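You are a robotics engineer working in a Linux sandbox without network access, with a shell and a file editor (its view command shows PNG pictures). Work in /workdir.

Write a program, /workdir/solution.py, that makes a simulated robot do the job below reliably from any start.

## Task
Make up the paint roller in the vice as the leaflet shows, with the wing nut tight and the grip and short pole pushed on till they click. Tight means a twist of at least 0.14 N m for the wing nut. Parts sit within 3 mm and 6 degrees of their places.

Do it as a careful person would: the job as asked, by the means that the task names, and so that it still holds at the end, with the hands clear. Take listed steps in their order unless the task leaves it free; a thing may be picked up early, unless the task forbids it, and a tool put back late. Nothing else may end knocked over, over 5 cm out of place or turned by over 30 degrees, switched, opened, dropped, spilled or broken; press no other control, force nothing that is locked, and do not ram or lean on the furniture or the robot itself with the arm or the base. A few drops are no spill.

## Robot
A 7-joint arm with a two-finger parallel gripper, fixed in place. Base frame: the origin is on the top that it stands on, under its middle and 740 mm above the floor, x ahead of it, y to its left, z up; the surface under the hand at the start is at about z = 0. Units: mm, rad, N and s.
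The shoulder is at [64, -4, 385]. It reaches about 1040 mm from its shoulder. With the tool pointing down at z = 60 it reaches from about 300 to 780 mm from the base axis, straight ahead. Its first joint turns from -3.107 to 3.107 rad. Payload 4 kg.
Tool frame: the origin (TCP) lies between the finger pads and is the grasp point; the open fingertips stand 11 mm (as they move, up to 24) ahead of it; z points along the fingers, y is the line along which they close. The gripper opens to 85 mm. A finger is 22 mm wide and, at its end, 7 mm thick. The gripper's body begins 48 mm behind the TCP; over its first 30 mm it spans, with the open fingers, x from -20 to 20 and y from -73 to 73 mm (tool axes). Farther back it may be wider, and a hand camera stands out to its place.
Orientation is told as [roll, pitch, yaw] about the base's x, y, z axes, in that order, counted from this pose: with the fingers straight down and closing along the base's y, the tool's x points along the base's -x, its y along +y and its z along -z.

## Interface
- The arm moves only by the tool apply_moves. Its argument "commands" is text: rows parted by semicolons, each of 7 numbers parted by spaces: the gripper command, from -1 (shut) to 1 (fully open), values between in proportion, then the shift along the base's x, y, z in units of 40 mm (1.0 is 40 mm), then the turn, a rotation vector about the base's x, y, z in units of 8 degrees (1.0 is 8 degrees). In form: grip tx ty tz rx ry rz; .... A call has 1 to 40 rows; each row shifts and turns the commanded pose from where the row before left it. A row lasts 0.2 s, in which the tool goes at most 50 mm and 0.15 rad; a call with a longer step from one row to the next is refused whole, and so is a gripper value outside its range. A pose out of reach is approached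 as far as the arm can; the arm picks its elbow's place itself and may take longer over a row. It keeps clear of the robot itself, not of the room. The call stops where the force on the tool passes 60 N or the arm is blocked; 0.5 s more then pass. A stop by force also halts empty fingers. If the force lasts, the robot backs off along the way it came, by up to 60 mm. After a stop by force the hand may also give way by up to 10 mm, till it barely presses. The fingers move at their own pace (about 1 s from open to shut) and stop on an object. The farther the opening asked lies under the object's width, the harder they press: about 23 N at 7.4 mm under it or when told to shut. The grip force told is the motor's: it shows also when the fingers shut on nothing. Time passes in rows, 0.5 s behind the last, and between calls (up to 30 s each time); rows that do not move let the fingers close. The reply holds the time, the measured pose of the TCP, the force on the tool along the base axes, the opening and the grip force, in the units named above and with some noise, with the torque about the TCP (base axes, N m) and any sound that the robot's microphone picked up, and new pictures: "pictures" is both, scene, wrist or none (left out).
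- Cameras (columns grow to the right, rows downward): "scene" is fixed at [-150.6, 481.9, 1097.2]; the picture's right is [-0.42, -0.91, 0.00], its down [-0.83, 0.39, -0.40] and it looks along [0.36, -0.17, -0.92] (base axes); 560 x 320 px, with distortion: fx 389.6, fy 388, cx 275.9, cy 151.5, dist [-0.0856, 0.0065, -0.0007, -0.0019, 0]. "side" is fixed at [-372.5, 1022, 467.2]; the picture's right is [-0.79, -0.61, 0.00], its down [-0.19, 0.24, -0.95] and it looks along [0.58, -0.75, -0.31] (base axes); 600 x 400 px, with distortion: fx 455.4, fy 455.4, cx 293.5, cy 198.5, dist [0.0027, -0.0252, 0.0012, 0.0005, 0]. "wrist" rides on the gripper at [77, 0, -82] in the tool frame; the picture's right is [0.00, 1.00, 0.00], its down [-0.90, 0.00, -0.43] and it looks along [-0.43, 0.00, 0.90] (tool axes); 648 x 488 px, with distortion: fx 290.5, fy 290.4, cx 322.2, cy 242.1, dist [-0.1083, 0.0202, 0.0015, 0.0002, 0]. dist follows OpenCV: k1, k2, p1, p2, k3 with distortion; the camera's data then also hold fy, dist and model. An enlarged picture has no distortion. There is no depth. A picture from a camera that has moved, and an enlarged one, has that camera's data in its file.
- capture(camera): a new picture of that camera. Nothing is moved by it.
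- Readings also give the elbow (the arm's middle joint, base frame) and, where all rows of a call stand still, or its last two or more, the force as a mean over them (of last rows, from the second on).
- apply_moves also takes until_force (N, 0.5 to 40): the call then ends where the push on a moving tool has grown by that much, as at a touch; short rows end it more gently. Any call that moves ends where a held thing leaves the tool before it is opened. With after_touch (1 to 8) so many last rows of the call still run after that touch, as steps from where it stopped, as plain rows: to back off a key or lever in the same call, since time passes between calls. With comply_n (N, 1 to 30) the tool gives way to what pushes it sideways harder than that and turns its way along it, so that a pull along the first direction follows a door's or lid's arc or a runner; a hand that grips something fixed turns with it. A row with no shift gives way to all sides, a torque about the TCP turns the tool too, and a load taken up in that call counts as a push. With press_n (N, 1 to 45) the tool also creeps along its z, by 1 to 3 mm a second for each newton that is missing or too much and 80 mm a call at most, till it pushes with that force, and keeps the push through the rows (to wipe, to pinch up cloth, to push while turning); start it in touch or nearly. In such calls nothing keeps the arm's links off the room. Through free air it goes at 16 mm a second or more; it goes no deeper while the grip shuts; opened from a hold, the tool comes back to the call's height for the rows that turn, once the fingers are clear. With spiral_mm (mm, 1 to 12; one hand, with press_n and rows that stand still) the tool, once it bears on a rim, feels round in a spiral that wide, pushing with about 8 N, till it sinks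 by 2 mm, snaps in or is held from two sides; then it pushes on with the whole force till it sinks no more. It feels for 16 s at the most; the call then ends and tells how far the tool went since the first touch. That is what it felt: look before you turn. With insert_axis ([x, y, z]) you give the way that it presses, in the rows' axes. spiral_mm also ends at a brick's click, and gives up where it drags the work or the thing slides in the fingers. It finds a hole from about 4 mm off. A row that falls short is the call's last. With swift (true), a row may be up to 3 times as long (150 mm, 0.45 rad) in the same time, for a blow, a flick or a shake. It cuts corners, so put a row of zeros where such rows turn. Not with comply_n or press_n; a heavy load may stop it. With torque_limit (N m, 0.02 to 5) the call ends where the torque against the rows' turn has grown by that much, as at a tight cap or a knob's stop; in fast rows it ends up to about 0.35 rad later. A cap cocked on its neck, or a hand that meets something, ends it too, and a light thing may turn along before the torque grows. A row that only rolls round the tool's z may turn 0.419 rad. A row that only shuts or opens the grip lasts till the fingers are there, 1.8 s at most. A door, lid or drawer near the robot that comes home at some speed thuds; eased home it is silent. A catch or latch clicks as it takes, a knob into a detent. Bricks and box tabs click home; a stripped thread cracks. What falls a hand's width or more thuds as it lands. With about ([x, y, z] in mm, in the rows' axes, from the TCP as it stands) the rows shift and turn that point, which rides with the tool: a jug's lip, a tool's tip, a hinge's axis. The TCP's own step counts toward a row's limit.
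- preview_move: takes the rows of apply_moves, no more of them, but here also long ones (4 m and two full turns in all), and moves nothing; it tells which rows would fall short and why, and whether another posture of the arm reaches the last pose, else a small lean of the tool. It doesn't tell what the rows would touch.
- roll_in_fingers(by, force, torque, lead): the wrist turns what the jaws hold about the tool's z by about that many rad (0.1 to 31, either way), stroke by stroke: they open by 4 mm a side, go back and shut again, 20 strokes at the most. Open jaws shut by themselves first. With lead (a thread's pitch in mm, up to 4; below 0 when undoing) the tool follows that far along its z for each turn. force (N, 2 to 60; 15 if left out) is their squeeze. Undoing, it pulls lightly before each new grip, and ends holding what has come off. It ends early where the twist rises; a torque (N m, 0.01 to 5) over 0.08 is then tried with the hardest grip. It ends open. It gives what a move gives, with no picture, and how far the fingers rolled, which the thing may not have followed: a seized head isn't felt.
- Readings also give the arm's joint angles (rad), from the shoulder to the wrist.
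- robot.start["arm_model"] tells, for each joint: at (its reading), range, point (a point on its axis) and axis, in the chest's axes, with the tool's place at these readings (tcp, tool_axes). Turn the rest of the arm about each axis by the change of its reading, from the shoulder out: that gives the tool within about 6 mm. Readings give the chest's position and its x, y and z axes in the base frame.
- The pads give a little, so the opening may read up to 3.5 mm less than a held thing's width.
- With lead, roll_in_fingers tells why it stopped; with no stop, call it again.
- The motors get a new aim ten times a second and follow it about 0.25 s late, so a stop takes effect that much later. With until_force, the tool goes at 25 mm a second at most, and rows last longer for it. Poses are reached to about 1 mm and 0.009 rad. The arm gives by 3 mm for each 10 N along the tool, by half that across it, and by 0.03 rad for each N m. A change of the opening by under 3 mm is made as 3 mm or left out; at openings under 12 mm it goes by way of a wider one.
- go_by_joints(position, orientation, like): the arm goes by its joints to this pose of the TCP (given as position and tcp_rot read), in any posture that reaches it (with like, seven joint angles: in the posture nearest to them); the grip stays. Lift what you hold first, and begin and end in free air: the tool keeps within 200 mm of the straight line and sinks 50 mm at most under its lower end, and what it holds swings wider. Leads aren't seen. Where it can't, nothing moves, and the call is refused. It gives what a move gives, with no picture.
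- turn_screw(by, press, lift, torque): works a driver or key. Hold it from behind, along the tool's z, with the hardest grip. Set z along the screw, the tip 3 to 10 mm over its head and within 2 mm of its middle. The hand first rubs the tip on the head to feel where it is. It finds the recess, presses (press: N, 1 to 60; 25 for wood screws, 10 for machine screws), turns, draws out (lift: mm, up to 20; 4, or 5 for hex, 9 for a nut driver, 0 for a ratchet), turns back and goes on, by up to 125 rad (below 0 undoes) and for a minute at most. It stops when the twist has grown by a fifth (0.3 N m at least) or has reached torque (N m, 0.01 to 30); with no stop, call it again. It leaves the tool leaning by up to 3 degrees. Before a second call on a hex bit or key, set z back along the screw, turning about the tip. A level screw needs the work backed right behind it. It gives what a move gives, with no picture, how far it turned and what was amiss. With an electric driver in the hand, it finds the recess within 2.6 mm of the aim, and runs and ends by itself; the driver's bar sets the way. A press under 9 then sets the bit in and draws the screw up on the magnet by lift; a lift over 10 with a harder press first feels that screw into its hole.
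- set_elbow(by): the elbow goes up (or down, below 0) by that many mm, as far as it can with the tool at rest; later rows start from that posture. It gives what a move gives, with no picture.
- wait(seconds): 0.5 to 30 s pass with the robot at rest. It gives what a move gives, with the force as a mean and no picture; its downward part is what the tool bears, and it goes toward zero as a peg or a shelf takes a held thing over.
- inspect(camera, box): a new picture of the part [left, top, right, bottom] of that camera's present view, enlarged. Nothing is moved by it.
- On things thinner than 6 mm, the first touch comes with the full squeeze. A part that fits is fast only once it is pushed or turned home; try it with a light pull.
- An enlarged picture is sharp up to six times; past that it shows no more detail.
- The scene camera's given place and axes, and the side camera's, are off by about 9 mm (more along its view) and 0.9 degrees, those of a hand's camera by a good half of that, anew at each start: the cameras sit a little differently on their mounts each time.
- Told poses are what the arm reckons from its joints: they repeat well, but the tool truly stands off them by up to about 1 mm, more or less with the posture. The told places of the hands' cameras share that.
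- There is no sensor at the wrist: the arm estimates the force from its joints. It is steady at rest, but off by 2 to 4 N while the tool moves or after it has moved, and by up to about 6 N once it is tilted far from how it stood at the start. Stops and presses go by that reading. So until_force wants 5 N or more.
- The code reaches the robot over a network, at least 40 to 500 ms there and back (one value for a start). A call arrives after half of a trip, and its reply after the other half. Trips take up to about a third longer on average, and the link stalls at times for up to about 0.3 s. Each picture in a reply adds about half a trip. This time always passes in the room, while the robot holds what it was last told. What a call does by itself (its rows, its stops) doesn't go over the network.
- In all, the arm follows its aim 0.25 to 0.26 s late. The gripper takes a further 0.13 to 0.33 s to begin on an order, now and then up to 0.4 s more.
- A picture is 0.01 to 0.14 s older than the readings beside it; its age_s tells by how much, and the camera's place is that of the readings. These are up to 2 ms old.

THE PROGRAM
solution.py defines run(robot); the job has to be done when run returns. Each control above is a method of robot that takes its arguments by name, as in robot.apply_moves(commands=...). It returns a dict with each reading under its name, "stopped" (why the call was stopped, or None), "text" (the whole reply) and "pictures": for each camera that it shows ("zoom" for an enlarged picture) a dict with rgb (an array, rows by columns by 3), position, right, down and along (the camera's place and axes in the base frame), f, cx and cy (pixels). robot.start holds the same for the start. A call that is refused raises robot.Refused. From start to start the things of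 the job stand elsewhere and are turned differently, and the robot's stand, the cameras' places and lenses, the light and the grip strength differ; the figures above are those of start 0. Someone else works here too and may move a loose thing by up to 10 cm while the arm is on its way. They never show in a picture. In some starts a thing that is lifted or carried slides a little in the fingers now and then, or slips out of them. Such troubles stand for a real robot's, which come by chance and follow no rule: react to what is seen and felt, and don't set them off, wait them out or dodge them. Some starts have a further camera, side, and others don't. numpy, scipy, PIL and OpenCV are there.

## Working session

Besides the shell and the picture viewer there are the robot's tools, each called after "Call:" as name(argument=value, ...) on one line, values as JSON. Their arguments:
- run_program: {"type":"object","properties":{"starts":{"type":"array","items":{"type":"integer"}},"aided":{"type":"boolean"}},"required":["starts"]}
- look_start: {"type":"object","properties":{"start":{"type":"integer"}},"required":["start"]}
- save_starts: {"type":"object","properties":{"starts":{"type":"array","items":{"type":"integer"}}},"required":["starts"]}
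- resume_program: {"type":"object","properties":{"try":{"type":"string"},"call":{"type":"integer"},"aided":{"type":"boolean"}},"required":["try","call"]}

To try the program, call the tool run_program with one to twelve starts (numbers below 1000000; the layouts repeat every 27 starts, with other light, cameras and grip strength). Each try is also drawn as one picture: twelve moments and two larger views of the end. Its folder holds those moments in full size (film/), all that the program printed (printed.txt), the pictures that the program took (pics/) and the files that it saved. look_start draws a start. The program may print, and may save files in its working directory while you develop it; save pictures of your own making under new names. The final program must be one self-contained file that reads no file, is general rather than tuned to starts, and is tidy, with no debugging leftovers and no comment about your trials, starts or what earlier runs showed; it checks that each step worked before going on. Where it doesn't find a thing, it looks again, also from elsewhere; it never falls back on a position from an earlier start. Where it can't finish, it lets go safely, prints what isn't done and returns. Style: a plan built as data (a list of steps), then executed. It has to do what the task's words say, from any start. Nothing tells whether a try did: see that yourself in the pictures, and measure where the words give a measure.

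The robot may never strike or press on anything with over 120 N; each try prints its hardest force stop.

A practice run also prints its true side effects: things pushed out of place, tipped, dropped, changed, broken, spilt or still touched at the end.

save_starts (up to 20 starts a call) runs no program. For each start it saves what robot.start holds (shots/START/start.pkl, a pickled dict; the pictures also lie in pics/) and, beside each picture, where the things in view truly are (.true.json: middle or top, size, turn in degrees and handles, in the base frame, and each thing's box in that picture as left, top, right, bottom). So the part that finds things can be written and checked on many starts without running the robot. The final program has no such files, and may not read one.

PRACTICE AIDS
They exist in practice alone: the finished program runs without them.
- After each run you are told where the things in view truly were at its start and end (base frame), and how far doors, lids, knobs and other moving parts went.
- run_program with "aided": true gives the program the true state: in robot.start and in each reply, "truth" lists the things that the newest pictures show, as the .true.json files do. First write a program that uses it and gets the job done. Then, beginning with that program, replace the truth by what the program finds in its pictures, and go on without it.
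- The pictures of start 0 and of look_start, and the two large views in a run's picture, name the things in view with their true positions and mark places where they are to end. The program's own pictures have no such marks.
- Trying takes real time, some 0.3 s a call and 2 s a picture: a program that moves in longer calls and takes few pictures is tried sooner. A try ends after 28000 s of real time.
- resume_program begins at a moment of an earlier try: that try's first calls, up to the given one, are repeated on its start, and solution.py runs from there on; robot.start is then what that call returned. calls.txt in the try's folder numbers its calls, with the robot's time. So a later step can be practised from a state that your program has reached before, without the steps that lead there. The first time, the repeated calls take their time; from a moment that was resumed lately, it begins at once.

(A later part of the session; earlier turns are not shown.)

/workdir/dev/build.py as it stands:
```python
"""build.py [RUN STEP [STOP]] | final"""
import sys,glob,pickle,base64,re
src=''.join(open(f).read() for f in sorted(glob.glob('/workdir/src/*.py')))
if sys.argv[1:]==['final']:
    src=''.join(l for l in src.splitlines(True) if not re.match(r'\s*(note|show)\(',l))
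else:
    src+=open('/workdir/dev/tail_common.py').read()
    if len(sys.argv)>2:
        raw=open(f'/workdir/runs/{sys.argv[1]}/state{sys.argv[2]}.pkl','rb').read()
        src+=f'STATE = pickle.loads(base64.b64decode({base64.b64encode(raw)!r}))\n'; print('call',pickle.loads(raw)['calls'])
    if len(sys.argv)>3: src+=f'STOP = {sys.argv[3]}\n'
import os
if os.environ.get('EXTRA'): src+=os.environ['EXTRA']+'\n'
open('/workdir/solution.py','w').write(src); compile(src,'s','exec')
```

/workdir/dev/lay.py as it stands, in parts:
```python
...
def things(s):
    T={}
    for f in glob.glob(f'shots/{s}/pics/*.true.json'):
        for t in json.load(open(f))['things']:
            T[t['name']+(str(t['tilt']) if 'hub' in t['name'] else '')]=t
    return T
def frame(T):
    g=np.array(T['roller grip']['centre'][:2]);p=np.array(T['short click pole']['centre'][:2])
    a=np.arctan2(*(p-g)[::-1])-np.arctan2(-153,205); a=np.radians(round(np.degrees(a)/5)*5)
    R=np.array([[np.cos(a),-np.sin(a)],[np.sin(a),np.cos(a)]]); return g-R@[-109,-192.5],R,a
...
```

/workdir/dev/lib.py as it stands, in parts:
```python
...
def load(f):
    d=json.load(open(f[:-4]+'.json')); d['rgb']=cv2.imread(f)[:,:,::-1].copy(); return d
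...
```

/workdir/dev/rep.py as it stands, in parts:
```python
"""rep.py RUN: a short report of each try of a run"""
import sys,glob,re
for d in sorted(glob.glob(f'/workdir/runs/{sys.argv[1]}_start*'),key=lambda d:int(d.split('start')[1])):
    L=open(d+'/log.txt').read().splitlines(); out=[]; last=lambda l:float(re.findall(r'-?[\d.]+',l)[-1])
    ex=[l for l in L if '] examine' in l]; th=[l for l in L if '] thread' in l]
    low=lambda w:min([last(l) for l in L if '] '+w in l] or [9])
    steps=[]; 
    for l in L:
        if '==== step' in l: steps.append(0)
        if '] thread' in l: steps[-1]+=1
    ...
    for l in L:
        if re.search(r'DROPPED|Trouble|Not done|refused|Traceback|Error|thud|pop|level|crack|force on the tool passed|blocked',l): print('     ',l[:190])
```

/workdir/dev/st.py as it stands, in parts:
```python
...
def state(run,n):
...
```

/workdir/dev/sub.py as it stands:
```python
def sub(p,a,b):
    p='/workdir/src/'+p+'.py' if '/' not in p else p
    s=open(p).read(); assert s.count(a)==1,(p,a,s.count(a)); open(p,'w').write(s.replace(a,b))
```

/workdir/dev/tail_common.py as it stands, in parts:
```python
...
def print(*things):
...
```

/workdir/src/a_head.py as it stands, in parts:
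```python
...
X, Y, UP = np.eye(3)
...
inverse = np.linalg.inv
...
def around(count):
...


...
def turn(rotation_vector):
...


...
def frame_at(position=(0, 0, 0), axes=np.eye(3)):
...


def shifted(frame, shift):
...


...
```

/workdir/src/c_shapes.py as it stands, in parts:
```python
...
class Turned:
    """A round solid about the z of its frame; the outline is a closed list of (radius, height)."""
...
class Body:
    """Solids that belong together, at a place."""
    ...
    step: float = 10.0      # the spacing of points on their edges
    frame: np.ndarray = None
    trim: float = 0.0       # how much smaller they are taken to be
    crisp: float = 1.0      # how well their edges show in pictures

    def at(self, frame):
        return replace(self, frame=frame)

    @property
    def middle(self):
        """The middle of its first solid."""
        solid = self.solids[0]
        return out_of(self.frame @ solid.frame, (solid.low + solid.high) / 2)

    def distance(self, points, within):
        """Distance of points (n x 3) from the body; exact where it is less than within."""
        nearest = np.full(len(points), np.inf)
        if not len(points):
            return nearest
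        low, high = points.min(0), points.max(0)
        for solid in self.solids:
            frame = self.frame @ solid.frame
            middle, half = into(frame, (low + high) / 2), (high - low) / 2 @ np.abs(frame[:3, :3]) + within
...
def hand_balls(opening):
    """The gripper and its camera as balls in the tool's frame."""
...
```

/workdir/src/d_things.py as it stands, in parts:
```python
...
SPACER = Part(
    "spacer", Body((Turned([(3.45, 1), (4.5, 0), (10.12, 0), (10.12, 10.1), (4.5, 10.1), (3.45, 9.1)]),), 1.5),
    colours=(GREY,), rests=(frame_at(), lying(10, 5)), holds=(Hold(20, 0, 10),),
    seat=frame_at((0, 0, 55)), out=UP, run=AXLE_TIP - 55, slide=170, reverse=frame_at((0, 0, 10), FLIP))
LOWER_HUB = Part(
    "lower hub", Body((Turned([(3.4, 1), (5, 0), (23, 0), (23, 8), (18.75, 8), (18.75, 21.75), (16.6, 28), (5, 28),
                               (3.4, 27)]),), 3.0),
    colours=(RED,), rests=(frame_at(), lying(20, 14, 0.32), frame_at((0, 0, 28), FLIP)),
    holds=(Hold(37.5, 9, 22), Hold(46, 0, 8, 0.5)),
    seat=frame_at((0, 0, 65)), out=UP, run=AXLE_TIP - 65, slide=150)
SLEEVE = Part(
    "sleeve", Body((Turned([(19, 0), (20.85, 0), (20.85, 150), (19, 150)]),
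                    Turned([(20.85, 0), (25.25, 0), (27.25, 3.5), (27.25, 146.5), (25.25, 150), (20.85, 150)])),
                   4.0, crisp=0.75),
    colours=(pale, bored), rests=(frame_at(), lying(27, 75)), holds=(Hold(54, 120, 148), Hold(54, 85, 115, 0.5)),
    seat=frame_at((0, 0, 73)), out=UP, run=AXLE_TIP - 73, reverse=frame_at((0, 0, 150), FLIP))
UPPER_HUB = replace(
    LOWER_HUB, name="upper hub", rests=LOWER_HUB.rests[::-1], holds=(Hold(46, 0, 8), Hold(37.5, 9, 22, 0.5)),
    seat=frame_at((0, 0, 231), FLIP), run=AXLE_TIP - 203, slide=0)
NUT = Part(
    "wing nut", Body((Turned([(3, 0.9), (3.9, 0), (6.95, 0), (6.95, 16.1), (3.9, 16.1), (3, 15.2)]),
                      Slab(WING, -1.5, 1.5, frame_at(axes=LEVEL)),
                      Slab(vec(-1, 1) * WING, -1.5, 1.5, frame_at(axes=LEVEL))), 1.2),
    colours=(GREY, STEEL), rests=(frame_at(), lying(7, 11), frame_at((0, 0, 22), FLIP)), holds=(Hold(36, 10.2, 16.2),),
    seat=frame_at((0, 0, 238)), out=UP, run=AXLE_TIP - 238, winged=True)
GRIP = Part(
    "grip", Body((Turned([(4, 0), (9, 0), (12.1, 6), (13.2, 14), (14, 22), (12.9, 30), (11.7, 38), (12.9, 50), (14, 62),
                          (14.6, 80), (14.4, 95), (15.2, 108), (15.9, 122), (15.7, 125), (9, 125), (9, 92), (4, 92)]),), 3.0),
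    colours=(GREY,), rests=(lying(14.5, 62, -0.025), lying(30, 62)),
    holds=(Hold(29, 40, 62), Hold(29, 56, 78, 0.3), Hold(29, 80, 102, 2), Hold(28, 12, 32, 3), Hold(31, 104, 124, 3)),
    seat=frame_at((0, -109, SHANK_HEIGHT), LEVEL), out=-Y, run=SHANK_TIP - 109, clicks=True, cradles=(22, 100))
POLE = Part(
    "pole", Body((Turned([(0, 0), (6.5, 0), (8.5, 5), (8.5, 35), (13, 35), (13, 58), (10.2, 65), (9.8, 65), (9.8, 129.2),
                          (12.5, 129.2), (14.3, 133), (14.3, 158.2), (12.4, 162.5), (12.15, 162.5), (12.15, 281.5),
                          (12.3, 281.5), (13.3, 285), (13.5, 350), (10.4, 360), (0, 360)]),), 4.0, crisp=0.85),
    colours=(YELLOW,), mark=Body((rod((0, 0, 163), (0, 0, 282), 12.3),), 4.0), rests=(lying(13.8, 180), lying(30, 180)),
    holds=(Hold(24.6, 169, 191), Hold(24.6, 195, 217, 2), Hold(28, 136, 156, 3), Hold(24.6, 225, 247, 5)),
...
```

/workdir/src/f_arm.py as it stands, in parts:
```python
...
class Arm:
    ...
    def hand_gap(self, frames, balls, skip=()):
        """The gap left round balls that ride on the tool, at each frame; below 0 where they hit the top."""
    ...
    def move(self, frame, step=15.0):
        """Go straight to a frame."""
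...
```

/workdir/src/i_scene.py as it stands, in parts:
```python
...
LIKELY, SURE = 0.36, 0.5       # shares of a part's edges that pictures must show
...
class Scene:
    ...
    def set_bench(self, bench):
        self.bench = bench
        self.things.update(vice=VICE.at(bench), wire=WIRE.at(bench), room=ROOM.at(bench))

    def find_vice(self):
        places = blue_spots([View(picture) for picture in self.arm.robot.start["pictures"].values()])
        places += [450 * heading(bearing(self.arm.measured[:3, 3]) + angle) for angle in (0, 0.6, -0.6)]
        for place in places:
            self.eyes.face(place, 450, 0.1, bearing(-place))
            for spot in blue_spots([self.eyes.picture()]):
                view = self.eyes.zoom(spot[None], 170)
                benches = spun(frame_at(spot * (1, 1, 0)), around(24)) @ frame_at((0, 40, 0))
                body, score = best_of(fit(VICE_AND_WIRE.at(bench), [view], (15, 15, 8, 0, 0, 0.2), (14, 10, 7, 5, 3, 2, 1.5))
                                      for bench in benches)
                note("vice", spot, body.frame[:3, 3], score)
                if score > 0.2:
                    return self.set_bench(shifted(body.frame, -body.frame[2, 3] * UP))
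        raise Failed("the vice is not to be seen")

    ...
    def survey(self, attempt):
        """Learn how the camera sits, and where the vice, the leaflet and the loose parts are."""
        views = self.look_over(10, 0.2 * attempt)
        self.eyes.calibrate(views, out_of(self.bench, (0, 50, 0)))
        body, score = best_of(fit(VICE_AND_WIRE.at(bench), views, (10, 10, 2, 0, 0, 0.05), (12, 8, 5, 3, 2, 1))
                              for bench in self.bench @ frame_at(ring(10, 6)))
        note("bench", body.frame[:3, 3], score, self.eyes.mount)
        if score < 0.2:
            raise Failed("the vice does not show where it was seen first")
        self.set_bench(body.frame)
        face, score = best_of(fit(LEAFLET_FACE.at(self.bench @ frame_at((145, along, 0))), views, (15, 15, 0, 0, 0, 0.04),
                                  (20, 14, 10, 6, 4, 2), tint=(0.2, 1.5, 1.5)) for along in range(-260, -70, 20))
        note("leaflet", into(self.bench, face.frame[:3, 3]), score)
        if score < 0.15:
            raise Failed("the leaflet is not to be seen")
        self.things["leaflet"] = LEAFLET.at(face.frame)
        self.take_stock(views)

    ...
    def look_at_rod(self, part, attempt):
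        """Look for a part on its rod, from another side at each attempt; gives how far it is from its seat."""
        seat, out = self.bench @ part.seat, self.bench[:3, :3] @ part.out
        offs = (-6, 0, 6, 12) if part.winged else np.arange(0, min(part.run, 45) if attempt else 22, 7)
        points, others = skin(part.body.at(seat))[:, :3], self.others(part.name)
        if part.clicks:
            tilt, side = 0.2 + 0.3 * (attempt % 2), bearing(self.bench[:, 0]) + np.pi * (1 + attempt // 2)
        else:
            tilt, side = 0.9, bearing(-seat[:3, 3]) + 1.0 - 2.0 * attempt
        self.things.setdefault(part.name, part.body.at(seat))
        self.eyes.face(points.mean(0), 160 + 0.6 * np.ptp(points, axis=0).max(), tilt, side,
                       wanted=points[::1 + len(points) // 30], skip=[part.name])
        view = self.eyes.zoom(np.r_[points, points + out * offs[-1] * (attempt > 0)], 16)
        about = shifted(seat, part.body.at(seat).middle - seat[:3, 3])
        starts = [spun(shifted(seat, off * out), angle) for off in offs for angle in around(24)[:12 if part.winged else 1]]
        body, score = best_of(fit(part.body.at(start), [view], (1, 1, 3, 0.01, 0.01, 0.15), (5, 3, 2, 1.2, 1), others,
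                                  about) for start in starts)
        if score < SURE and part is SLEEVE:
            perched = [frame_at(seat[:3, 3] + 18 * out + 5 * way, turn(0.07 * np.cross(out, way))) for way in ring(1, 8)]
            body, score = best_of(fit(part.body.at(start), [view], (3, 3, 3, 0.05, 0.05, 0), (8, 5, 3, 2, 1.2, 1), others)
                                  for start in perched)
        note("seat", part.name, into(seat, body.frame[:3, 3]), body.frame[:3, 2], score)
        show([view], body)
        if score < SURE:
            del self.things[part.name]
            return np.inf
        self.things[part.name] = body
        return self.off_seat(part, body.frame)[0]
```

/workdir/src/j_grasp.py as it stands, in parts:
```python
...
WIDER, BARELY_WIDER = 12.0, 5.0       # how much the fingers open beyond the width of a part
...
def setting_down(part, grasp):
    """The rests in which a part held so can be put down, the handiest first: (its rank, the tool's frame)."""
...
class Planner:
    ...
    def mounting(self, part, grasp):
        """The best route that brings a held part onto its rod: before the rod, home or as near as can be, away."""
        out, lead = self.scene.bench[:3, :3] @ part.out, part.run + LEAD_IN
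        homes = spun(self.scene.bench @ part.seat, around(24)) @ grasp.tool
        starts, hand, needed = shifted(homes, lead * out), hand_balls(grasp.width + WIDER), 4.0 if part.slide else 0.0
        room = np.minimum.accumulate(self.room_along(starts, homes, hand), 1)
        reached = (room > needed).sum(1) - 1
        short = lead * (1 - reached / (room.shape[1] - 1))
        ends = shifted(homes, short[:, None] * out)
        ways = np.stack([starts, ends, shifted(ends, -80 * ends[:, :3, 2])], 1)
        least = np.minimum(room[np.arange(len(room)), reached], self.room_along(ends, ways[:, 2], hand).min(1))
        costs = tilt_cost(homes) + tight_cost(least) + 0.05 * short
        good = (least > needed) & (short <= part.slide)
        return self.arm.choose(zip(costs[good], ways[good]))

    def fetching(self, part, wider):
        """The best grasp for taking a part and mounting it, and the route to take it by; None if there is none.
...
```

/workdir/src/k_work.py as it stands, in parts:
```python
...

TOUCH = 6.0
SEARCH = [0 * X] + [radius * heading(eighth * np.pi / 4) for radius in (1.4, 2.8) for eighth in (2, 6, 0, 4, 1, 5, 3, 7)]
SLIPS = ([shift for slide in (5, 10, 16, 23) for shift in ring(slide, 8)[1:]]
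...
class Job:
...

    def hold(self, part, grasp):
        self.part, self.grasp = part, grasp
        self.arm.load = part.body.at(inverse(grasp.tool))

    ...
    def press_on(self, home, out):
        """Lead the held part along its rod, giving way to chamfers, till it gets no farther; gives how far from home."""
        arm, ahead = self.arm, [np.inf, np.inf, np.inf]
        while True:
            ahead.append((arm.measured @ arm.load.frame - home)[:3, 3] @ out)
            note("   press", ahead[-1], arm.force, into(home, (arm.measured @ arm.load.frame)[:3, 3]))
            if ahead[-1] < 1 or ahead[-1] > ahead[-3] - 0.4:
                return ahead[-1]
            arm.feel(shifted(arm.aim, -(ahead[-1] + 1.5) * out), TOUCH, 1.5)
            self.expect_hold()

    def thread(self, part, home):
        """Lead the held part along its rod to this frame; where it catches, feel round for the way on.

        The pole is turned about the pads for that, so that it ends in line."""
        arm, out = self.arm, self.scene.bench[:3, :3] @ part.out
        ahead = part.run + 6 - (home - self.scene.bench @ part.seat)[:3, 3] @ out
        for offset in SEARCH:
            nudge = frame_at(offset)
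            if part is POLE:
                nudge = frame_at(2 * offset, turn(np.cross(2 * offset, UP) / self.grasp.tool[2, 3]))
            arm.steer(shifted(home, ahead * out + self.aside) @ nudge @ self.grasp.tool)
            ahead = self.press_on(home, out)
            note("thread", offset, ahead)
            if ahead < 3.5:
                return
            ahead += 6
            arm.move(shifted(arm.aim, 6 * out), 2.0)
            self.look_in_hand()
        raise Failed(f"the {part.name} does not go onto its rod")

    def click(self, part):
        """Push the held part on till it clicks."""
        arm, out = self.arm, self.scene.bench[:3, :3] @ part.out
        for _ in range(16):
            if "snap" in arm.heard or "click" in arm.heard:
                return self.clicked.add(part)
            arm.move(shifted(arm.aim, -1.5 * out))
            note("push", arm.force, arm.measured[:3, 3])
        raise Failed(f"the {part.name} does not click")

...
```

View /workdir/pics/m.png

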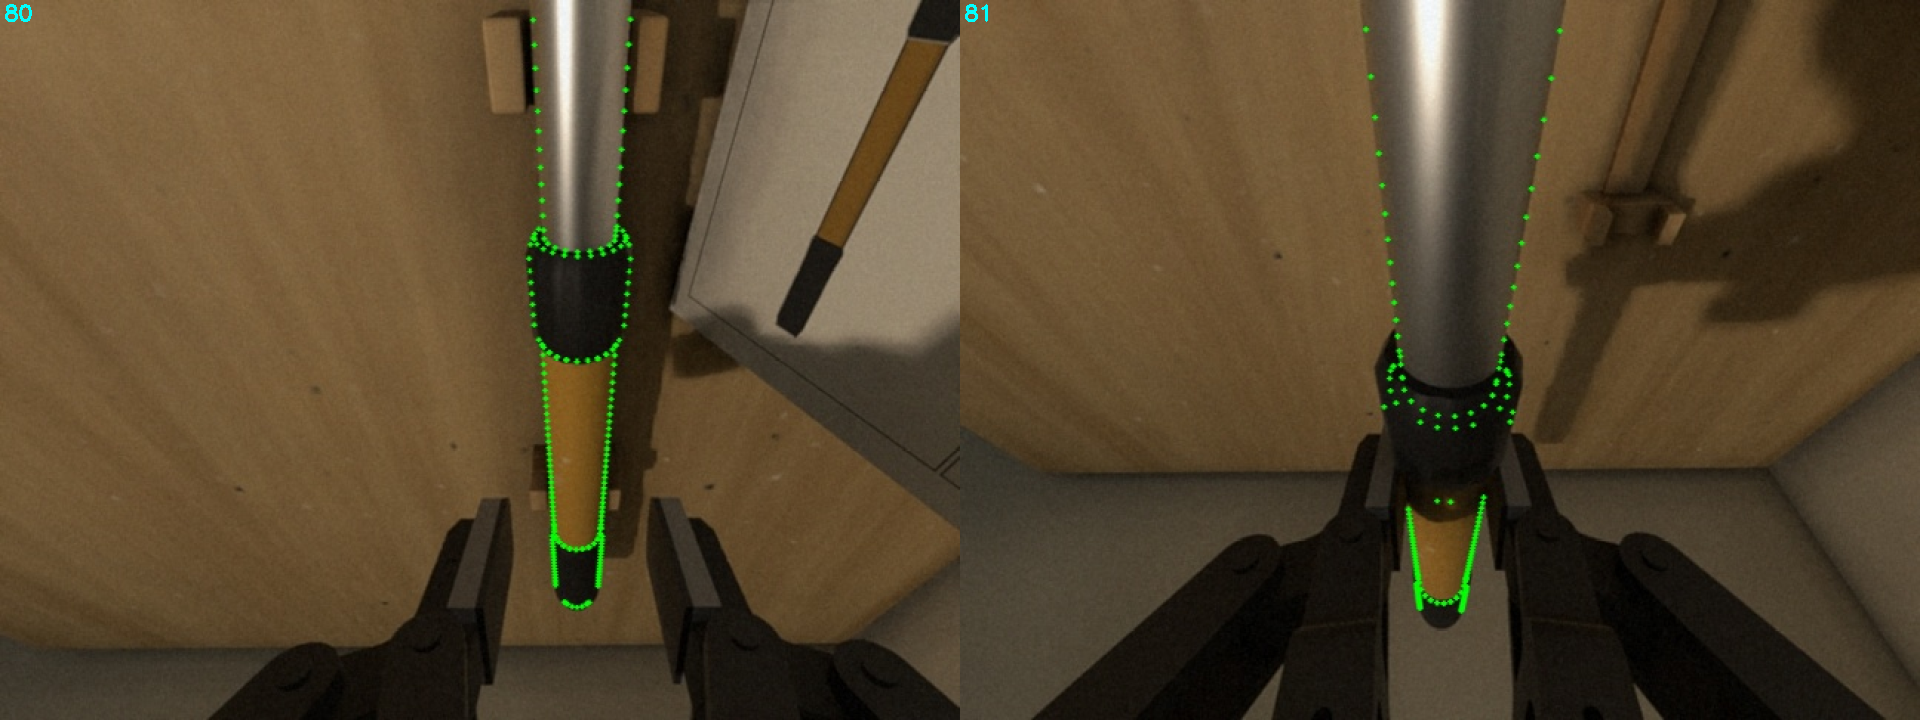

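```bash
cd /workdir; ls runs/037_start144 | grep -v "^show\|^state"; cat > dev/t80.py <<'E'
import glob,pickle,sys,numpy as np
np.set_printoptions(precision=1,suppress=True,linewidth=200)
for pat in sys.argv[1:]:
  for d in sorted(glob.glob(f'runs/{pat}_start*')):
    fs=sorted(glob.glob(d+'/show*.pkl'))[-14:]
    row=d[5:]
    last=None
    for f in fs[::-1]:
        s=pickle.load(open(f,'rb'))
        if s['name'][:2]==['seat','pole']: last=s; break
    if not last: continue
    B=last['things']['wire']
    for t in last['truth']:
        if any(w in t['name'] for w in('pole','grip')):
            p=(np.array(t['centre'])-B[:3,3]*(1,1,0))@B[:3,:3]
            row+=f"  {t['name'][:8]} {p} tilt {t['tilt']}"
    print(row, 'benchz %.2f'%B[2,3])
E
python3 dev/t80.py 034 035 037
```

```text
calls.txt
film
film.png
log.txt
pics
printed.txt
solution.py
034_start81  roller g [   0.4 -171.   148.1] tilt 90  short cl [  -0.1 -378.   148.2] tilt 90 benchz -0.34
034_start82  roller g [   0.  -171.1  147.9] tilt 90  short cl [   1.4 -378.3  147.9] tilt 90 benchz -0.53
034_start83  roller g [   0.5 -171.4  147.9] tilt 90  short cl [   0.3 -378.4  147.8] tilt 90 benchz -0.96
034_start85  roller g [  -1.5 -170.9  148.2] tilt 90  short cl [  -0.9 -378.1  148.4] tilt 90 benchz -0.92
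034_start86  roller g [  -0.5 -171.3  148.1] tilt 90  short cl [  -0.2 -378.3  148.1] tilt 90 benchz -0.63
034_start87  roller g [   1.  -172.1  148.1] tilt 90  short cl [   1.  -379.1  148.1] tilt 90 benchz -0.60
034_start88  roller g [  -0.6 -171.6  147.9] tilt 90  short cl [  -0.  -378.6  147.8] tilt 90 benchz -0.39
034_start89  roller g [  -0.6 -171.6  147.9] tilt 90  short cl [  -0.7 -378.6  147.9] tilt 90 benchz -0.93
034_start90  roller g [   0.1 -171.4  147.8] tilt 90  short cl [  -0.3 -378.4  147.5] tilt 90 benchz -0.58
034_start92  roller g [   0.2 -171.9  148. ] tilt 90  short cl [   0.1 -378.9  148.1] tilt 90 benchz -1.06
035_start110  roller g [  -0.8 -171.7  148.1] tilt 90  short cl [  -0.3 -378.7  147.2] tilt 90 benchz -0.66
035_start112  roller g [   0.1 -171.3  148.1] tilt 90  short cl [   0.9 -378.5  148.2] tilt 90 benchz -0.47
035_start114  roller g [   0.2 -171.5  148. ] tilt 90  short cl [  -0.1 -378.5  147.9] tilt 90 benchz -0.53
035_start115  roller g [  -1.1 -171.   148.1] tilt 90  short cl [  -1.4 -378.   148.2] tilt 90 benchz -0.73
035_start116  roller g [  -0.9 -171.6  147.8] tilt 90  short cl [  -0.8 -378.6  147.7] tilt 90 benchz -0.81
035_start118  roller g [   0.1 -172.1  147.9] tilt 90  short cl [   1.4 -378.6  144.9] tilt 91 benchz -1.03
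035_start93  roller g [  -0.1 -171.2  147.9] tilt 90  short cl [  -0.1 -378.2  147.7] tilt 90 benchz -0.76
035_start94  roller g [  -0.1 -171.   148.3] tilt 90  short cl [   0.1 -378.   148.7] tilt 90 benchz -0.97
037_start109  roller g [  -1.4 -173.1  147. ] tilt 92  short cl [  -1.2 -380.3  141.1] tilt 92 benchz 0.25
037_start117  roller g [   0.5 -171.1  148. ] tilt 90  short cl [   0.7 -378.1  147.9] tilt 90 benchz -0.76
037_start118  roller g [   0.1 -171.8  148. ] tilt 90  short cl [   1.1 -378.3  145.9] tilt 91 benchz -1.39
037_start119  roller g [  -0.  -170.8  148.1] tilt 90  short cl [   0.3 -377.8  147.3] tilt 90 benchz -0.43
037_start120  roller g [  -0.7 -171.3  147.9] tilt 90  short cl [  -1.3 -378.3  147.7] tilt 90 benchz -0.01
037_start121  roller g [   0.4 -172.5  148.1] tilt 90  short cl [   0.1 -379.5  148.2] tilt 90 benchz -0.42
037_start135  roller g [  -1.  -171.   147.9] tilt 90  short cl [  -1.2 -378.   147.7] tilt 90 benchz -0.85
037_start136  roller g [  -0.5 -170.6  148.3] tilt 90  short cl [   0.2 -377.8  148.6] tilt 90 benchz -0.98
037_start138  roller g [  -0.3 -171.7  148.1] tilt 90  short cl [  -0.3 -378.7  147.3] tilt 90 benchz -1.28
037_start140  roller g [   0.  -171.8  148.1] tilt 90  short cl [   0.1 -378.8  148.3] tilt 90 benchz -0.41
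037_start142  roller g [   0.1 -171.2  147.9] tilt 90  short cl [  -0.1 -378.2  147.7] tilt 90 benchz -0.41
037_start144  roller g [  -0.5 -171.   148. ] tilt 90  short cl [  -1.  -378.   148.1] tilt 90 benchz -0.54
```

```bash
cd /workdir; python3 dev/rep.py 037 | grep "^037" | cut -c1-170; awk '/==== step 10/{f=1} f' runs/037_start118/log.txt | cut -c1-190 | head -40;  awk '/==== step 10/{f=1} f' runs/037_start138/log.txt | cut -c1-190 | head -24
```

```text
037_start109 [2140s c1331] end t 2673.6 examines 17 threads [1, 1, 1, 35, 1, 1, 12] min confirm 0.47 hand 0.43 seat 0.11 nip ['0.6']
037_start117 [1467s c720] end t 1758.8 examines 14 threads [1, 1, 1, 1, 1, 1, 1] min confirm 0.41 hand 0.67 seat 0.08 nip ['0.79']
037_start118 [1534s c757] end t 1923.9 examines 12 threads [1, 1, 1, 1, 1, 1, 1] min confirm 0.01 hand 0.64 seat 0.07 nip ['0.64']
037_start119 [1165s c517] end t 1246.9 examines 7 threads [1, 1, 1, 1, 1, 1, 1] min confirm 0.67 hand 0.65 seat 0.74 nip ['0.64']
037_start120 [1792s c807] end t 2263.1 examines 21 threads [1, 1, 1, 1, 1, 1, 1] min confirm 0.03 hand 0.59 seat 0.06 nip ['0.76']
037_start121 [1204s c554] end t 1319.4 examines 7 threads [2, 2, 1, 1, 1, 2, 1] min confirm 0.68 hand 0.66 seat 0.75 nip ['0.69']
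037_start135 [1610s c753] end t 1829.0 examines 20 threads [1, 1, 1, 1, 1, 1, 1] min confirm 0.66 hand 0.6 seat 0.09 nip ['0.63']
037_start136 [1192s c545] end t 1307.1 examines 7 threads [1, 1, 1, 1, 1, 1, 1] min confirm 0.6 hand 0.49 seat 0.68 nip ['0.72']
037_start138 [1395s c611] end t 1526.2 examines 11 threads [1, 1, 1, 1, 1, 1, 1] min confirm 0.59 hand 0.51 seat 0.54 nip ['0.56']
037_start140 [1232s c556] end t 1358.8 examines 7 threads [1, 1, 1, 1, 1, 1, 1] min confirm 0.62 hand 0.57 seat 0.64 nip ['0.71']
037_start142 [1203s c527] end t 1305.0 examines 7 threads [1, 1, 1, 1, 1, 1, 1] min confirm 0.63 hand 0.63 seat 0.64 nip ['0.75']
037_start144 [1749s c882] end t 1966.1 examines 12 threads [1, 1, 1, 18, 1, 1, 1] min confirm 0.5 hand 0.57 seat 0.15 nip ['0.7']
[1500s c714] ==== step 10 push the pole in till it clicks t 1840.1
[1502s c714] take pole [[ -0.94   0.     0.34] [169.14  -0.   -50.71]] [ 0.   0.  68.9] 0.82
[1506s c720] confirm pole [ 398.15 -177.41   30.11] [0.96 0.43 0.11] 0.0 0.54
          show 40 [ 398.15 -177.41   30.11] [([397.0, -178.0, 30.0], 135.0, 90)]
[1512s c729] shut 24.1 [-0.53 -0.82 -0.22] [-1.41 -0.5   0.45]
[1514s c731] bring 0.67 [432.92  -5.7  146.65]
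[1518s c735] in hand pole [-0.41  0.03  0.45] [ 0.05 -0.29  0.13] [0. 0. 0.] 0.0 0.66
          show 41 [ 265.79 -172.38  146.31] [([265.0, -172.0, 146.0], 135.0, 90)]
[1519s c737]    press 41.49 [-1.3  0.9 -0.7] [-0.47  0.09 41.49]
[1523s c738]     apply_moves stopped in row 30: the force on the tool changed by as much as was ask None [308.5, -131.5, 157.3] [-2.1, -2.2, -1.3]
[1523s c738]    press 1.11 [-2.1 -2.2 -1.3] [-0.79 -0.12  1.11]
[1524s c739]     apply_moves  snap [308.7, -130.1, 157.2] [-3.7, -3.6, -0.7]
[1524s c739]    press -0.02 [-3.63 -3.73 -0.64] [-0.03 -0.02 -0.02]
[1524s c739] thread [0. 0. 0.] -0.02
[1531s c749] seat pole [ 0.81  0.84 -0.49] [-0.71 -0.71 -0.01] 0.71
          show 42 [ 306.5  -133.14  145.78] [([306.0, -133.0, 146.0], 132.0, 91)]
[1531s c749] ==== step 11 let go and take the hand clear t 1908.8
[1534s c757] The roller is made up.
[1534s c757] end t 1923.9
[1364s c574] ==== step 10 push the pole in till it clicks t 1456.0
[1366s c574] take pole [[ -0.94   0.     0.34] [169.14  -0.   -50.71]] [ 0.   0.  68.9] 0.78
[1370s c579] confirm pole [406.12 155.32  30.23] [-0.12 -0.12  0.23] 0.0 0.59
          show 33 [406.12 155.32  30.23] [([406.0, 155.0, 30.0], 180.0, 90)]
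[1375s c588] shut 23.9 [ 0.4  -0.02  0.32] [ 0.25 -0.78 -0.23]
[1377s c590] bring 0.58 [310.27 302.19 146.55]
[1381s c594] in hand pole [-1.06 -0.1  -0.2 ] [-0.07 -0.26 -0.15] [0. 0. 0.] 0.0 0.73
          show 34 [310.13  66.12 146.76] [([310.0, 66.0, 146.0], 178.0, 90)]
[1383s c597]    press 41.5 [ 0.1 -0.3 -1.9] [ 0.06 -1.44 41.5 ]
[1386s c598]     apply_moves stopped in row 30: the force on the tool changed by as much as was ask snap [310.0, 126.3, 157.0] [-0.5, 1.1, -1.2]
[1386s c598]    press 0.44 [-0.5  1.1 -1.2] [ 0.35 -1.23  0.44]
[1386s c598] thread [0. 0. 0.] 0.44
[1392s c606] seat pole [0.02 0.07 0.15] [-0. -1. -0.] 0.7
          show 35 [309.86 122.04 145.81] [([310.0, 122.0, 147.0], 177.0, 90)]
[1392s c606] ==== step 11 let go and take the hand clear t 1517.8
[1395s c611] The roller is made up.
[1395s c611] end t 1526.2
```

```bash
cd /workdir; cat > dev/t81.py <<'E'
import glob,re,sys,numpy as np
R={'grip':[], 'pole':[]}
for d in sorted(glob.glob('runs/03[457]_start*')):
    L=open(d+'/log.txt').read().splitlines()
    w=[l for l in L if '] wire' in l]
    if not w: continue
    n=[float(x) for x in re.findall(r'-?\d+\.?\d*',w[-1].split('wire')[1])]; bz=n[2]; sz=n[8]-148
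    for k in R:
        for i,l in enumerate(L):
            if f'in hand {k}' in l:
                m=[float(x) for x in re.findall(r'-?\d+\.?\d*',L[i+1])]
                if len(m)>=7 and abs(m[3]-m[6])<3: R[k].append((sz,m[3]-m[6]))
                break
for k,v in R.items():
    v=np.array(v); print(k,len(v),'mean',v.mean(0).round(2),'sd',v.std(0).round(2),'corr',np.corrcoef(v.T)[0,1].round(2),'real error now',(v[:,0]-v[:,1]).mean().round(2),(v[:,0]-v[:,1]).std().round(2))
E
python3 dev/t81.py
```

```text
grip 30 mean [-0.68  0.86] sd [0.37 0.54] corr 0.51 real error now -1.55 0.48
pole 29 mean [-0.67 -0.14] sd [0.38 0.94] corr 0.23 real error now -0.53 0.93
```

```bash
cd /workdir; cat > dev/t82.py <<'E'
import glob,re,sys,numpy as np,collections
R=collections.defaultdict(list)
for d in sorted(glob.glob('runs/03[0-9]_start*')):
    try: L=open(d+'/log.txt').read().splitlines()
    except: continue
    for i,l in enumerate(L):
        m=re.search(r'\] seat ([a-z ]+) \[.* (-?[\d.]+)$',l)
        if m: R[m[1], not L[i+1].rstrip().endswith('[]')].append(float(m[2]))
for k,v in sorted(R.items()): print(k,len(v),sorted(v)[:7] if k[1] else sorted(v)[-7:])
E
python3 dev/t82.py
```

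```text
('grip', False) 27 [0.11, 0.12, 0.16, 0.17, 0.19, 0.2, 0.26]
('grip', True) 40 [0.66, 0.67, 0.72, 0.72, 0.73, 0.73, 0.75]
('lower hub', False) 20 [0.76, 0.79, 0.8, 0.8, 0.81, 0.83, 0.84]
('lower hub', True) 37 [0.63, 0.7, 0.71, 0.72, 0.73, 0.74, 0.76]
('pole', False) 3 [0.01, 0.04, 0.06]
('pole', True) 41 [0.19, 0.45, 0.51, 0.58, 0.62, 0.63, 0.65]
('sleeve', False) 20 [0.65, 0.66, 0.67, 0.68, 0.68, 0.74, 0.77]
('sleeve', True) 47 [0.12, 0.14, 0.15, 0.15, 0.16, 0.17, 0.18]
('spacer', False) 28 [0.8, 0.8, 0.81, 0.81, 0.87, 0.89, 0.9]
('spacer', True) 37 [0.73, 0.75, 0.78, 0.79, 0.79, 0.79, 0.8]
('upper hub', False) 18 [0.11, 0.12, 0.12, 0.12, 0.13, 0.15, 0.18]
('upper hub', True) 43 [0.65, 0.79, 0.8, 0.81, 0.81, 0.82, 0.83]
('wing nut', False) 26 [0.17, 0.17, 0.17, 0.18, 0.2, 0.2, 0.21]
('wing nut', True) 85 [0.55, 0.69, 0.7, 0.71, 0.72, 0.72, 0.73]
```

```bash
cd /workdir; cp -r src dev/src_037; python3 - <<'E'
exec(open('dev/sub.py').read())
sub('j_grasp','''        good = (least > needed) & (short <= part.slide)
''','''        good = (least > needed) & (short <= part.slide) & (self.arm.hand_gap(ends, hand_balls(grasp.width + 3)) > -1.5)
''')
sub('k_work','''            if ahead[-1] < 1 or ahead[-1] > ahead[-3] - 0.4:
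''','''            if ahead[-1] < 1 or ahead[-1] > ahead[-3] - 0.4 or self.snapped:
''')
sub('k_work','''            if ahead < 3.5:
                return
''','''            if ahead < 3.5 or part.clicks and (self.snapped or ahead < part.run - 20):
                return
''')
sub('k_work','''        for _ in range(16):
            if "snap" in arm.heard or "click" in arm.heard:
                return self.clicked.add(part)
            arm.move(shifted(arm.aim, -1.5 * out))
''','''        for _ in range(24):
            if self.snapped:
                return self.clicked.add(part)
            if arm.force @ out > HARDEST_PUSH:
                break
            arm.move(shifted(arm.aim, -1.5 * out))
''')
sub('k_work','''TOUCH = 6.0
''','''TOUCH, HARDEST_PUSH = 6.0, 42.0
''')
sub('k_work','''    def hold(self, part, grasp):
''','''    @property
    def snapped(self):
        """Whether the held part has been heard to click home."""
        return self.part.clicks and ("snap" in self.arm.heard or "click" in self.arm.heard)

    def hold(self, part, grasp):
''')
sub('k_work','''part.clicks and (self.snapped or ahead < part.run - 20):''','''self.snapped or part.clicks and ahead < part.run - 20:''')
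sub('i_scene','''        self.bench = bench
        self.things.update(''','''        self.bench = bench = shifted(bench, -bench[2, 3] * UP)
        self.things.update(''')
sub('i_scene','''self.set_bench(shifted(body.frame, -body.frame[2, 3] * UP))''','''self.set_bench(body.frame)''')
sub('i_scene','''        if score < SURE:
            del self.things[part.name]''','''        if score < (LIKELY if part.clicks else SURE):
            del self.things[part.name]''')
E
grep -n "snapped" src/*.py; cat dev/st.py; cat dev/t78.py; grep -h "push \[" runs/037_start1*/log.txt | head -12
```

```text
src/k_work.py:24:    def snapped(self):
src/k_work.py:184:            if ahead[-1] < 1 or ahead[-1] > ahead[-3] - 0.4 or self.snapped:
src/k_work.py:202:            if ahead < 3.5 or self.snapped or part.clicks and ahead < part.run - 20:
src/k_work.py:213:            if self.snapped:
exec(open('dev/opt.py').read())
def note(*a): print(*a)
def show(*a): pass
class Fake:
    def __init__(s,st): s.start=st
KNOWN = dict(vice=VICE, wire=WIRE, room=ROOM, leaflet=LEAFLET, **{p.name: p.body for p in PARTS}, **{p.name + ' cradles': cradles_at(p.cradles) for p in PARTS if p.cradles})
def state(run,n):
    S=pickle.load(open(f'runs/{run}/state{n}.pkl','rb')); S['start']['pictures']['wrist']['rgb']=np.zeros((488,648,3),np.uint8)
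    job=Job(Fake(S['start'])); job.things.clear()
    job.things.update({k: KNOWN[k].at(f) if k in KNOWN else Body(tuple(Slab(o, 0, h) for o, h in f), frame=np.eye(4)) for k, f in S['things'].items()})
    job.scene.bench, job.scene.mounted = S['bench'], [p for n in S['mounted'] for p in PARTS if p.name == n]
    job.eyes.mount, job.eyes.places = S['mount'], S['places']
    return job
def plot(job,out='/workdir/pics/m.png',extra=()):
    im=np.full((1000,1000,3),255,np.uint8); o=job.scene.bench[:3,3]
    for k,b in [*job.things.items(),('stand',STAND),*extra]:
        if k=='room' or not b.solids: continue
        for p in replace(b,step=2.).edges(b.frame[:3,3]+5000*UP)[0]:
            cv2.circle(im,(int(500+p[0]-o[0]),int(500-p[1]+o[1])),1,(0,0,255) if k=='clutter' else (0,0,0),-1)
    if out: cv2.imwrite(out,im)
    return im
lean=lambda g:round(np.degrees(np.arctan2(-g.tool[0,2],-g.tool[2,2])))
exec(open('dev/st.py').read())
for run in sorted(glob.glob('runs/03[45]_*')):
    run=run[5:]
    if not glob.glob(f'runs/{run}/state10.pkl'): continue
    job=state(run,10)
    if 'pole' not in job.things: continue
    f=job.planner.fetching(POLE,WIDER)
    if f: fr=inverse(f[0].tool); print(run,'lean %3.0f'%np.degrees(np.arcsin(fr[2,2])),"tip " if fr[0,2]<0 else "rear",round(f[0].tool[2,3]),round(f[1].cost,1),(job.planner.mounting(POLE,f[0]) or Route(99,0,0)).cost.__round__(1))
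[1954s c1167] push [ 8.5 -5.8 -2.1] [ 545.2 -105.6  159.2]
[1954s c1168] push [11.4 -7.5 -3. ] [ 544.9 -106.   159.9]
[1955s c1169] push [11.9 -9.5 -3.8] [ 544.9 -106.   159.9]
[1955s c1170] push [ 13.6 -10.6  -5.8] [ 544.1 -105.3  159.6]
[1430s c666] push [ 1.8 -8.5  1.1] [311.5  31.6 155.3]
[1430s c667] push [  2.5 -12.3  -1.2] [311.5  31.8 155.4]
[1431s c668] push [  1.7 -13.8   0.8] [311.5  31.9 155.2]
[1431s c669] push [  3.  -16.5  -1.6] [311.4  32.  155.3]
[1432s c670] push [  4.1 -17.5   0.7] [311.6  32.6 155.2]
[1456s c705] push [-0.4 -5.1  0.7] [ 309.6 -180.8  158.1]
[1489s c700] push [-3.5 -3.1 -0.3] [454.3  15.5 163.7]
[1490s c701] push [-5.5 -6.4  0.5] [454.3  15.7 163.8]
```

```bash
cd /workdir; cat dev/opt.py | head -20; cat > dev/t83.py <<'E'
exec(open('dev/st.py').read())
import time
for run,no in (('037_start144',26),):
    job=state(run,6); d=pickle.load(open(f'runs/{run}/show{no:03d}.pkl','rb'))
    for ang in around(6):
        fr=d['frame']; fr=frame_at(fr[:3,3],turn(ang*UP)@fr[:3,:3])
        job.things['upper hub']=UPPER_HUB.body.at(fr); t=time.time()
        f=job.planner.fetching(UPPER_HUB,WIDER); g=f[0]; m=job.planner.mounting(UPPER_HUB,g)
        print(inverse(g.tool)[:3,2:].T.round(2).tolist(),g.width,round(f[1].cost,2),m and round(m.cost,2),[r for r,_ in setting_down(UPPER_HUB,g)],round(time.time()-t))
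for run in sorted(glob.glob('runs/037_*'))[:6]:
    run=run[5:]; row=run
    for n,p in zip((3,4,5,6,7,9,10),(SPACER,LOWER_HUB,SLEEVE,UPPER_HUB,NUT,GRIP,POLE)):
        job=state(run,n)
        if p.name not in job.things: continue
        f=job.planner.fetching(p,WIDER); m=f and job.planner.mounting(p,f[0])
        row+=f' {p.name} {m and round(m.cost,1)} ({m and job.arm.hand_gap(m.way[1:2],hand_balls(f[0].width+3))[0]:.1f})'
    print(row)
E
python3 dev/t83.py
```

```text
exec(open('dev/lib.py').read())
def loadshow(f):
    d=pickle.load(open(f,'rb')); V=[]
    for v in d['views']:
        T=v['frame']; K=v['lens']
        V.append(View(dict(rgb=v['rgb'],position=T[:3,3],right=T[:3,0],down=T[:3,1],along=T[:3,2],f=K[0,0],fy=K[1,1],cx=K[0,2]+.5,cy=K[1,2]+.5,dist=v['dist']),hand=v['hand']))
    return d['name'],V,d['frame']
def sets(word,least,pat='runs/020_*/show*.pkl'):
    out=[]
    for f in sorted(glob.glob(pat)):
        n=pickle.load(open(f,'rb'))['name']
        if any(word in x for x in n if isinstance(x,str)) and [x for x in n if isinstance(x,float)][-1]>least: out.append(loadshow(f)[1:])
    return out
def tune(make,p,S,steps=(.5,.25,.12),loose=(1,1,1,.01,.01,.01),reach=(1.5,1,.7)):
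    p=np.array(p,float); F=[f for _,f in S]
    def ev(p):
        r=[fit(make(p).at(f),V,loose,reach) for (V,_),f in zip(S,F)]
        return np.mean([s for _,s in r]),[b.frame for b,_ in r]
    best,F=ev(p); print('start',best)
    for st in steps:
[[-1.0, -0.0, 0.0], [-4.0, -0.0, 9.0]] 46 2.04 2.99 [1] 10
[[-1.0, -0.0, 0.0], [-4.0, -0.0, 9.0]] 46 2.32 2.99 [1] 10
[[0.64, -0.0, 0.77], [5.43, -0.0, 16.94]] 46 3.4 1.1 [0, 1] 11
[[0.64, -0.0, 0.77], [5.43, -0.0, 16.94]] 46 2.66 1.1 [0, 1] 10
[[0.64, -0.0, 0.77], [5.43, -0.0, 16.94]] 46 2.99 1.1 [0, 1] 9
[[0.64, -0.0, 0.77], [5.43, -0.0, 16.94]] 46 3.66 1.1 [0, 1] 10
037_start109 spacer 1.2 (5.8) lower hub 1.2 (13.4) sleeve 0.1 (10.4) upper hub 0.3 (0.9) wing nut 3.3 (6.7) grip 0.4 (13.0) pole 0.8 (25.0)
037_start117 spacer 1.1 (5.8) lower hub 1.1 (13.4) sleeve 0.4 (10.4) upper hub 0.4 (1.5) wing nut 2.9 (9.2) grip 1.1 (13.1) pole 1.1 (25.0)Traceback (most recent call last):
  File "/workdir/dev/t83.py", line 16, in <module>
    row+=f' {p.name} {m and round(m.cost,1)} ({m and job.arm.hand_gap(m.way[1:2],hand_balls(f[0].width+3))[0]:.1f})'
                                              ^^^^^^^^^^^^^^^^^^^^^^^^^^^^^^^^^^^^^^^^^^^^^^^^^^^^^^^^^^^^^^^^^^^^
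TypeError: unsupported format string passed to NoneType.__format__
```

```bash
cd /workdir; cat > dev/t84.py <<'E'
exec(open('dev/st.py').read())
for run in sorted(glob.glob('runs/037_*'))[2:]:
    run=run[5:]; row=run
    for n,p in zip((3,4,5,6,7,9),(SPACER,LOWER_HUB,SLEEVE,UPPER_HUB,NUT,GRIP)):
        job=state(run,n)
        if p.name not in job.things: continue
        f=job.planner.fetching(p,WIDER); m=f and job.planner.mounting(p,f[0])
        row+=f' {p.name} {m and round(m.cost,1)} ({m and job.arm.hand_gap(m.way[1:2],hand_balls(f[0].width+3))[0].round(1)})'+('' if f else 'NOFETCH')
    print(row,flush=True)
E
timeout 570 python3 dev/t84.py; grep "take\|Trouble" runs/037_start118/log.txt | cut -c1-150
```

```text
037_start118 spacer 1.1 (5.8) lower hub 1.2 (13.4) sleeve 0.4 (10.4) upper hub 0.2 (1.5) wing nut None (None) grip 0.4 (13.0)
037_start119 spacer 1.1 (5.8) lower hub 1.1 (13.4) sleeve 0.4 (10.4) upper hub 0.2 (1.5) wing nut 2.0 (5.2) grip 0.3 (13.0)
037_start120 spacer 1.1 (5.8) lower hub 1.1 (13.4) sleeve 0.7 (10.4) upper hub 0.2 (1.5) wing nut 4.4 (5.1) grip 0.7 (13.0)
037_start121 spacer 1.0 (5.8) lower hub 1.0 (13.4) sleeve 0.8 (11.0) upper hub 0.3 (1.5) wing nut 2.1 (5.2) grip 0.4 (13.0)
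037_start135 spacer 3.3 (6.5) lower hub 2.5 (6.8) sleeve 0.4 (10.4) upper hub 0.4 (1.5) wing nut 3.5 (6.7) grip 0.6 (13.0)
037_start136 spacer 1.2 (5.8) lower hub 1.2 (13.4) sleeve 0.6 (10.4) upper hub 0.6 (0.9) wing nut 3.2 (6.7) grip 0.5 (13.0)
037_start138 spacer 0.9 (5.8) lower hub 0.9 (6.3) sleeve 0.5 (10.4) upper hub 0.9 (0.9) wing nut 2.5 (7.8) grip 0.5 (13.0)
037_start140 spacer 1.5 (5.8) lower hub 1.5 (13.4) sleeve 0.1 (10.4) upper hub 0.1 (1.5) wing nut 2.2 (8.9) grip 0.4 (13.0)
037_start142 spacer 1.1 (5.8) lower hub 1.1 (13.4) sleeve 0.3 (10.4) upper hub 0.4 (1.5) wing nut 2.2 (8.9) grip 0.4 (13.0)
037_start144 spacer 1.1 (5.8) lower hub 1.1 (13.4) sleeve 0.4 (10.4) upper hub 0.4 (1.5) wing nut 2.9 (9.2) grip 1.0 (13.1)
[662s c123] take spacer [[-0.64 -0.   -0.77] [11.21 -0.   25.83]] [ 0.    0.   47.33] 2.66
[717s c164] take lower hub [[-0.64 -0.   -0.77] [15.96 -0.   31.15]] [ 0.    0.   56.38] 2.43
[776s c207] take sleeve [[ -0.   -0.   -1. ] [ -0.   -0.  141.6]] [ 0.    0.   65.34] 0.76
[831s c245] take upper hub [[ 0. -0.  1.] [-0. -0. 15.]] [ 0.    0.   43.71] 2.54
[878s c281] take wing nut [[  0.87   0.     0.5 ] [-17.43   0.    13.9 ]] [ 0.    0.   49.48] 2.68
[895s c301] Trouble, trying to put the wing nut on the axle: the wing nut cannot be mounted as it is held.
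[915s c319] take wing nut [[  1.   -0.   -0. ] [-13.2  -0.   18.5]] [ 0.    0.   49.05] 1.87
[922s c327] Trouble, trying to put the wing nut on the axle: the wing nut lies a little differently now.
[925s c327] take wing nut [[  1.   -0.   -0. ] [-15.2   0.   18.5]] [ 0.    0.   48.95] 1.54
[959s c351] Trouble, trying to put the wing nut on the axle: the wing nut is not in the fingers as it was.
[981s c368] take wing nut [[  0.94  -0.    -0.34] [-12.4   -0.    15.01]] [ 0.   0.  60.2] 2.07
[989s c377] Trouble, trying to put the wing nut on the axle: the wing nut is no longer where it was seen.
[1126s c434] take wing nut [[  1.    0.   -0. ] [-15.2   0.   18.5]] [ 0.    0.   48.95] 1.7
[1368s c595] take grip [[  1.    -0.    -0.  ] [-51.    -0.    10.72]] [ 0.    0.   66.85] 1.01
[1382s c612] Trouble, trying to push the grip on till it clicks: a move ended early: the held thing left the tool; the commanded pose is now the measu
[1456s c663] take grip [[  0.94  -0.    -0.34] [-47.92   0.    35.16]] [ 5.94 -0.74 68.95] 1.0
[1502s c714] take pole [[ -0.94   0.     0.34] [169.14  -0.   -50.71]] [ 0.   0.  68.9] 0.82
[1531s c749] ==== step 11 let go and take the hand clear t 1908.8
```

```bash
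cd /workdir; python3 - <<'E'
exec(open('dev/sub.py').read())
sub('d_things','''    "grip", Body((Turned([(4, 0), (9, 0), (12.1, 6), (13.2, 14), (14, 22), (12.9, 30), (11.7, 38), (12.9, 50), (14, 62),
                          (14.6, 80), (14.4, 95), (15.2, 108), (15.9, 122), (15.7, 125), (9, 125), (9, 92), (4, 92)]),), 3.0),
''','''    "grip", Body((Turned([(4, 0), (9, 0), (12.1, 6), (13.2, 14), (14, 22), (12.9, 30), (11.7, 38), (12.9, 50),
                          (14, 62), (14.6, 80), (14.4, 95), (15.2, 108), (15.9, 122), (15.7, 125), (9, 125), (9, 92),
                          (4, 92)]),), 3.0),
''')
E
python3 dev/build.py
```

```text
(no output)
```

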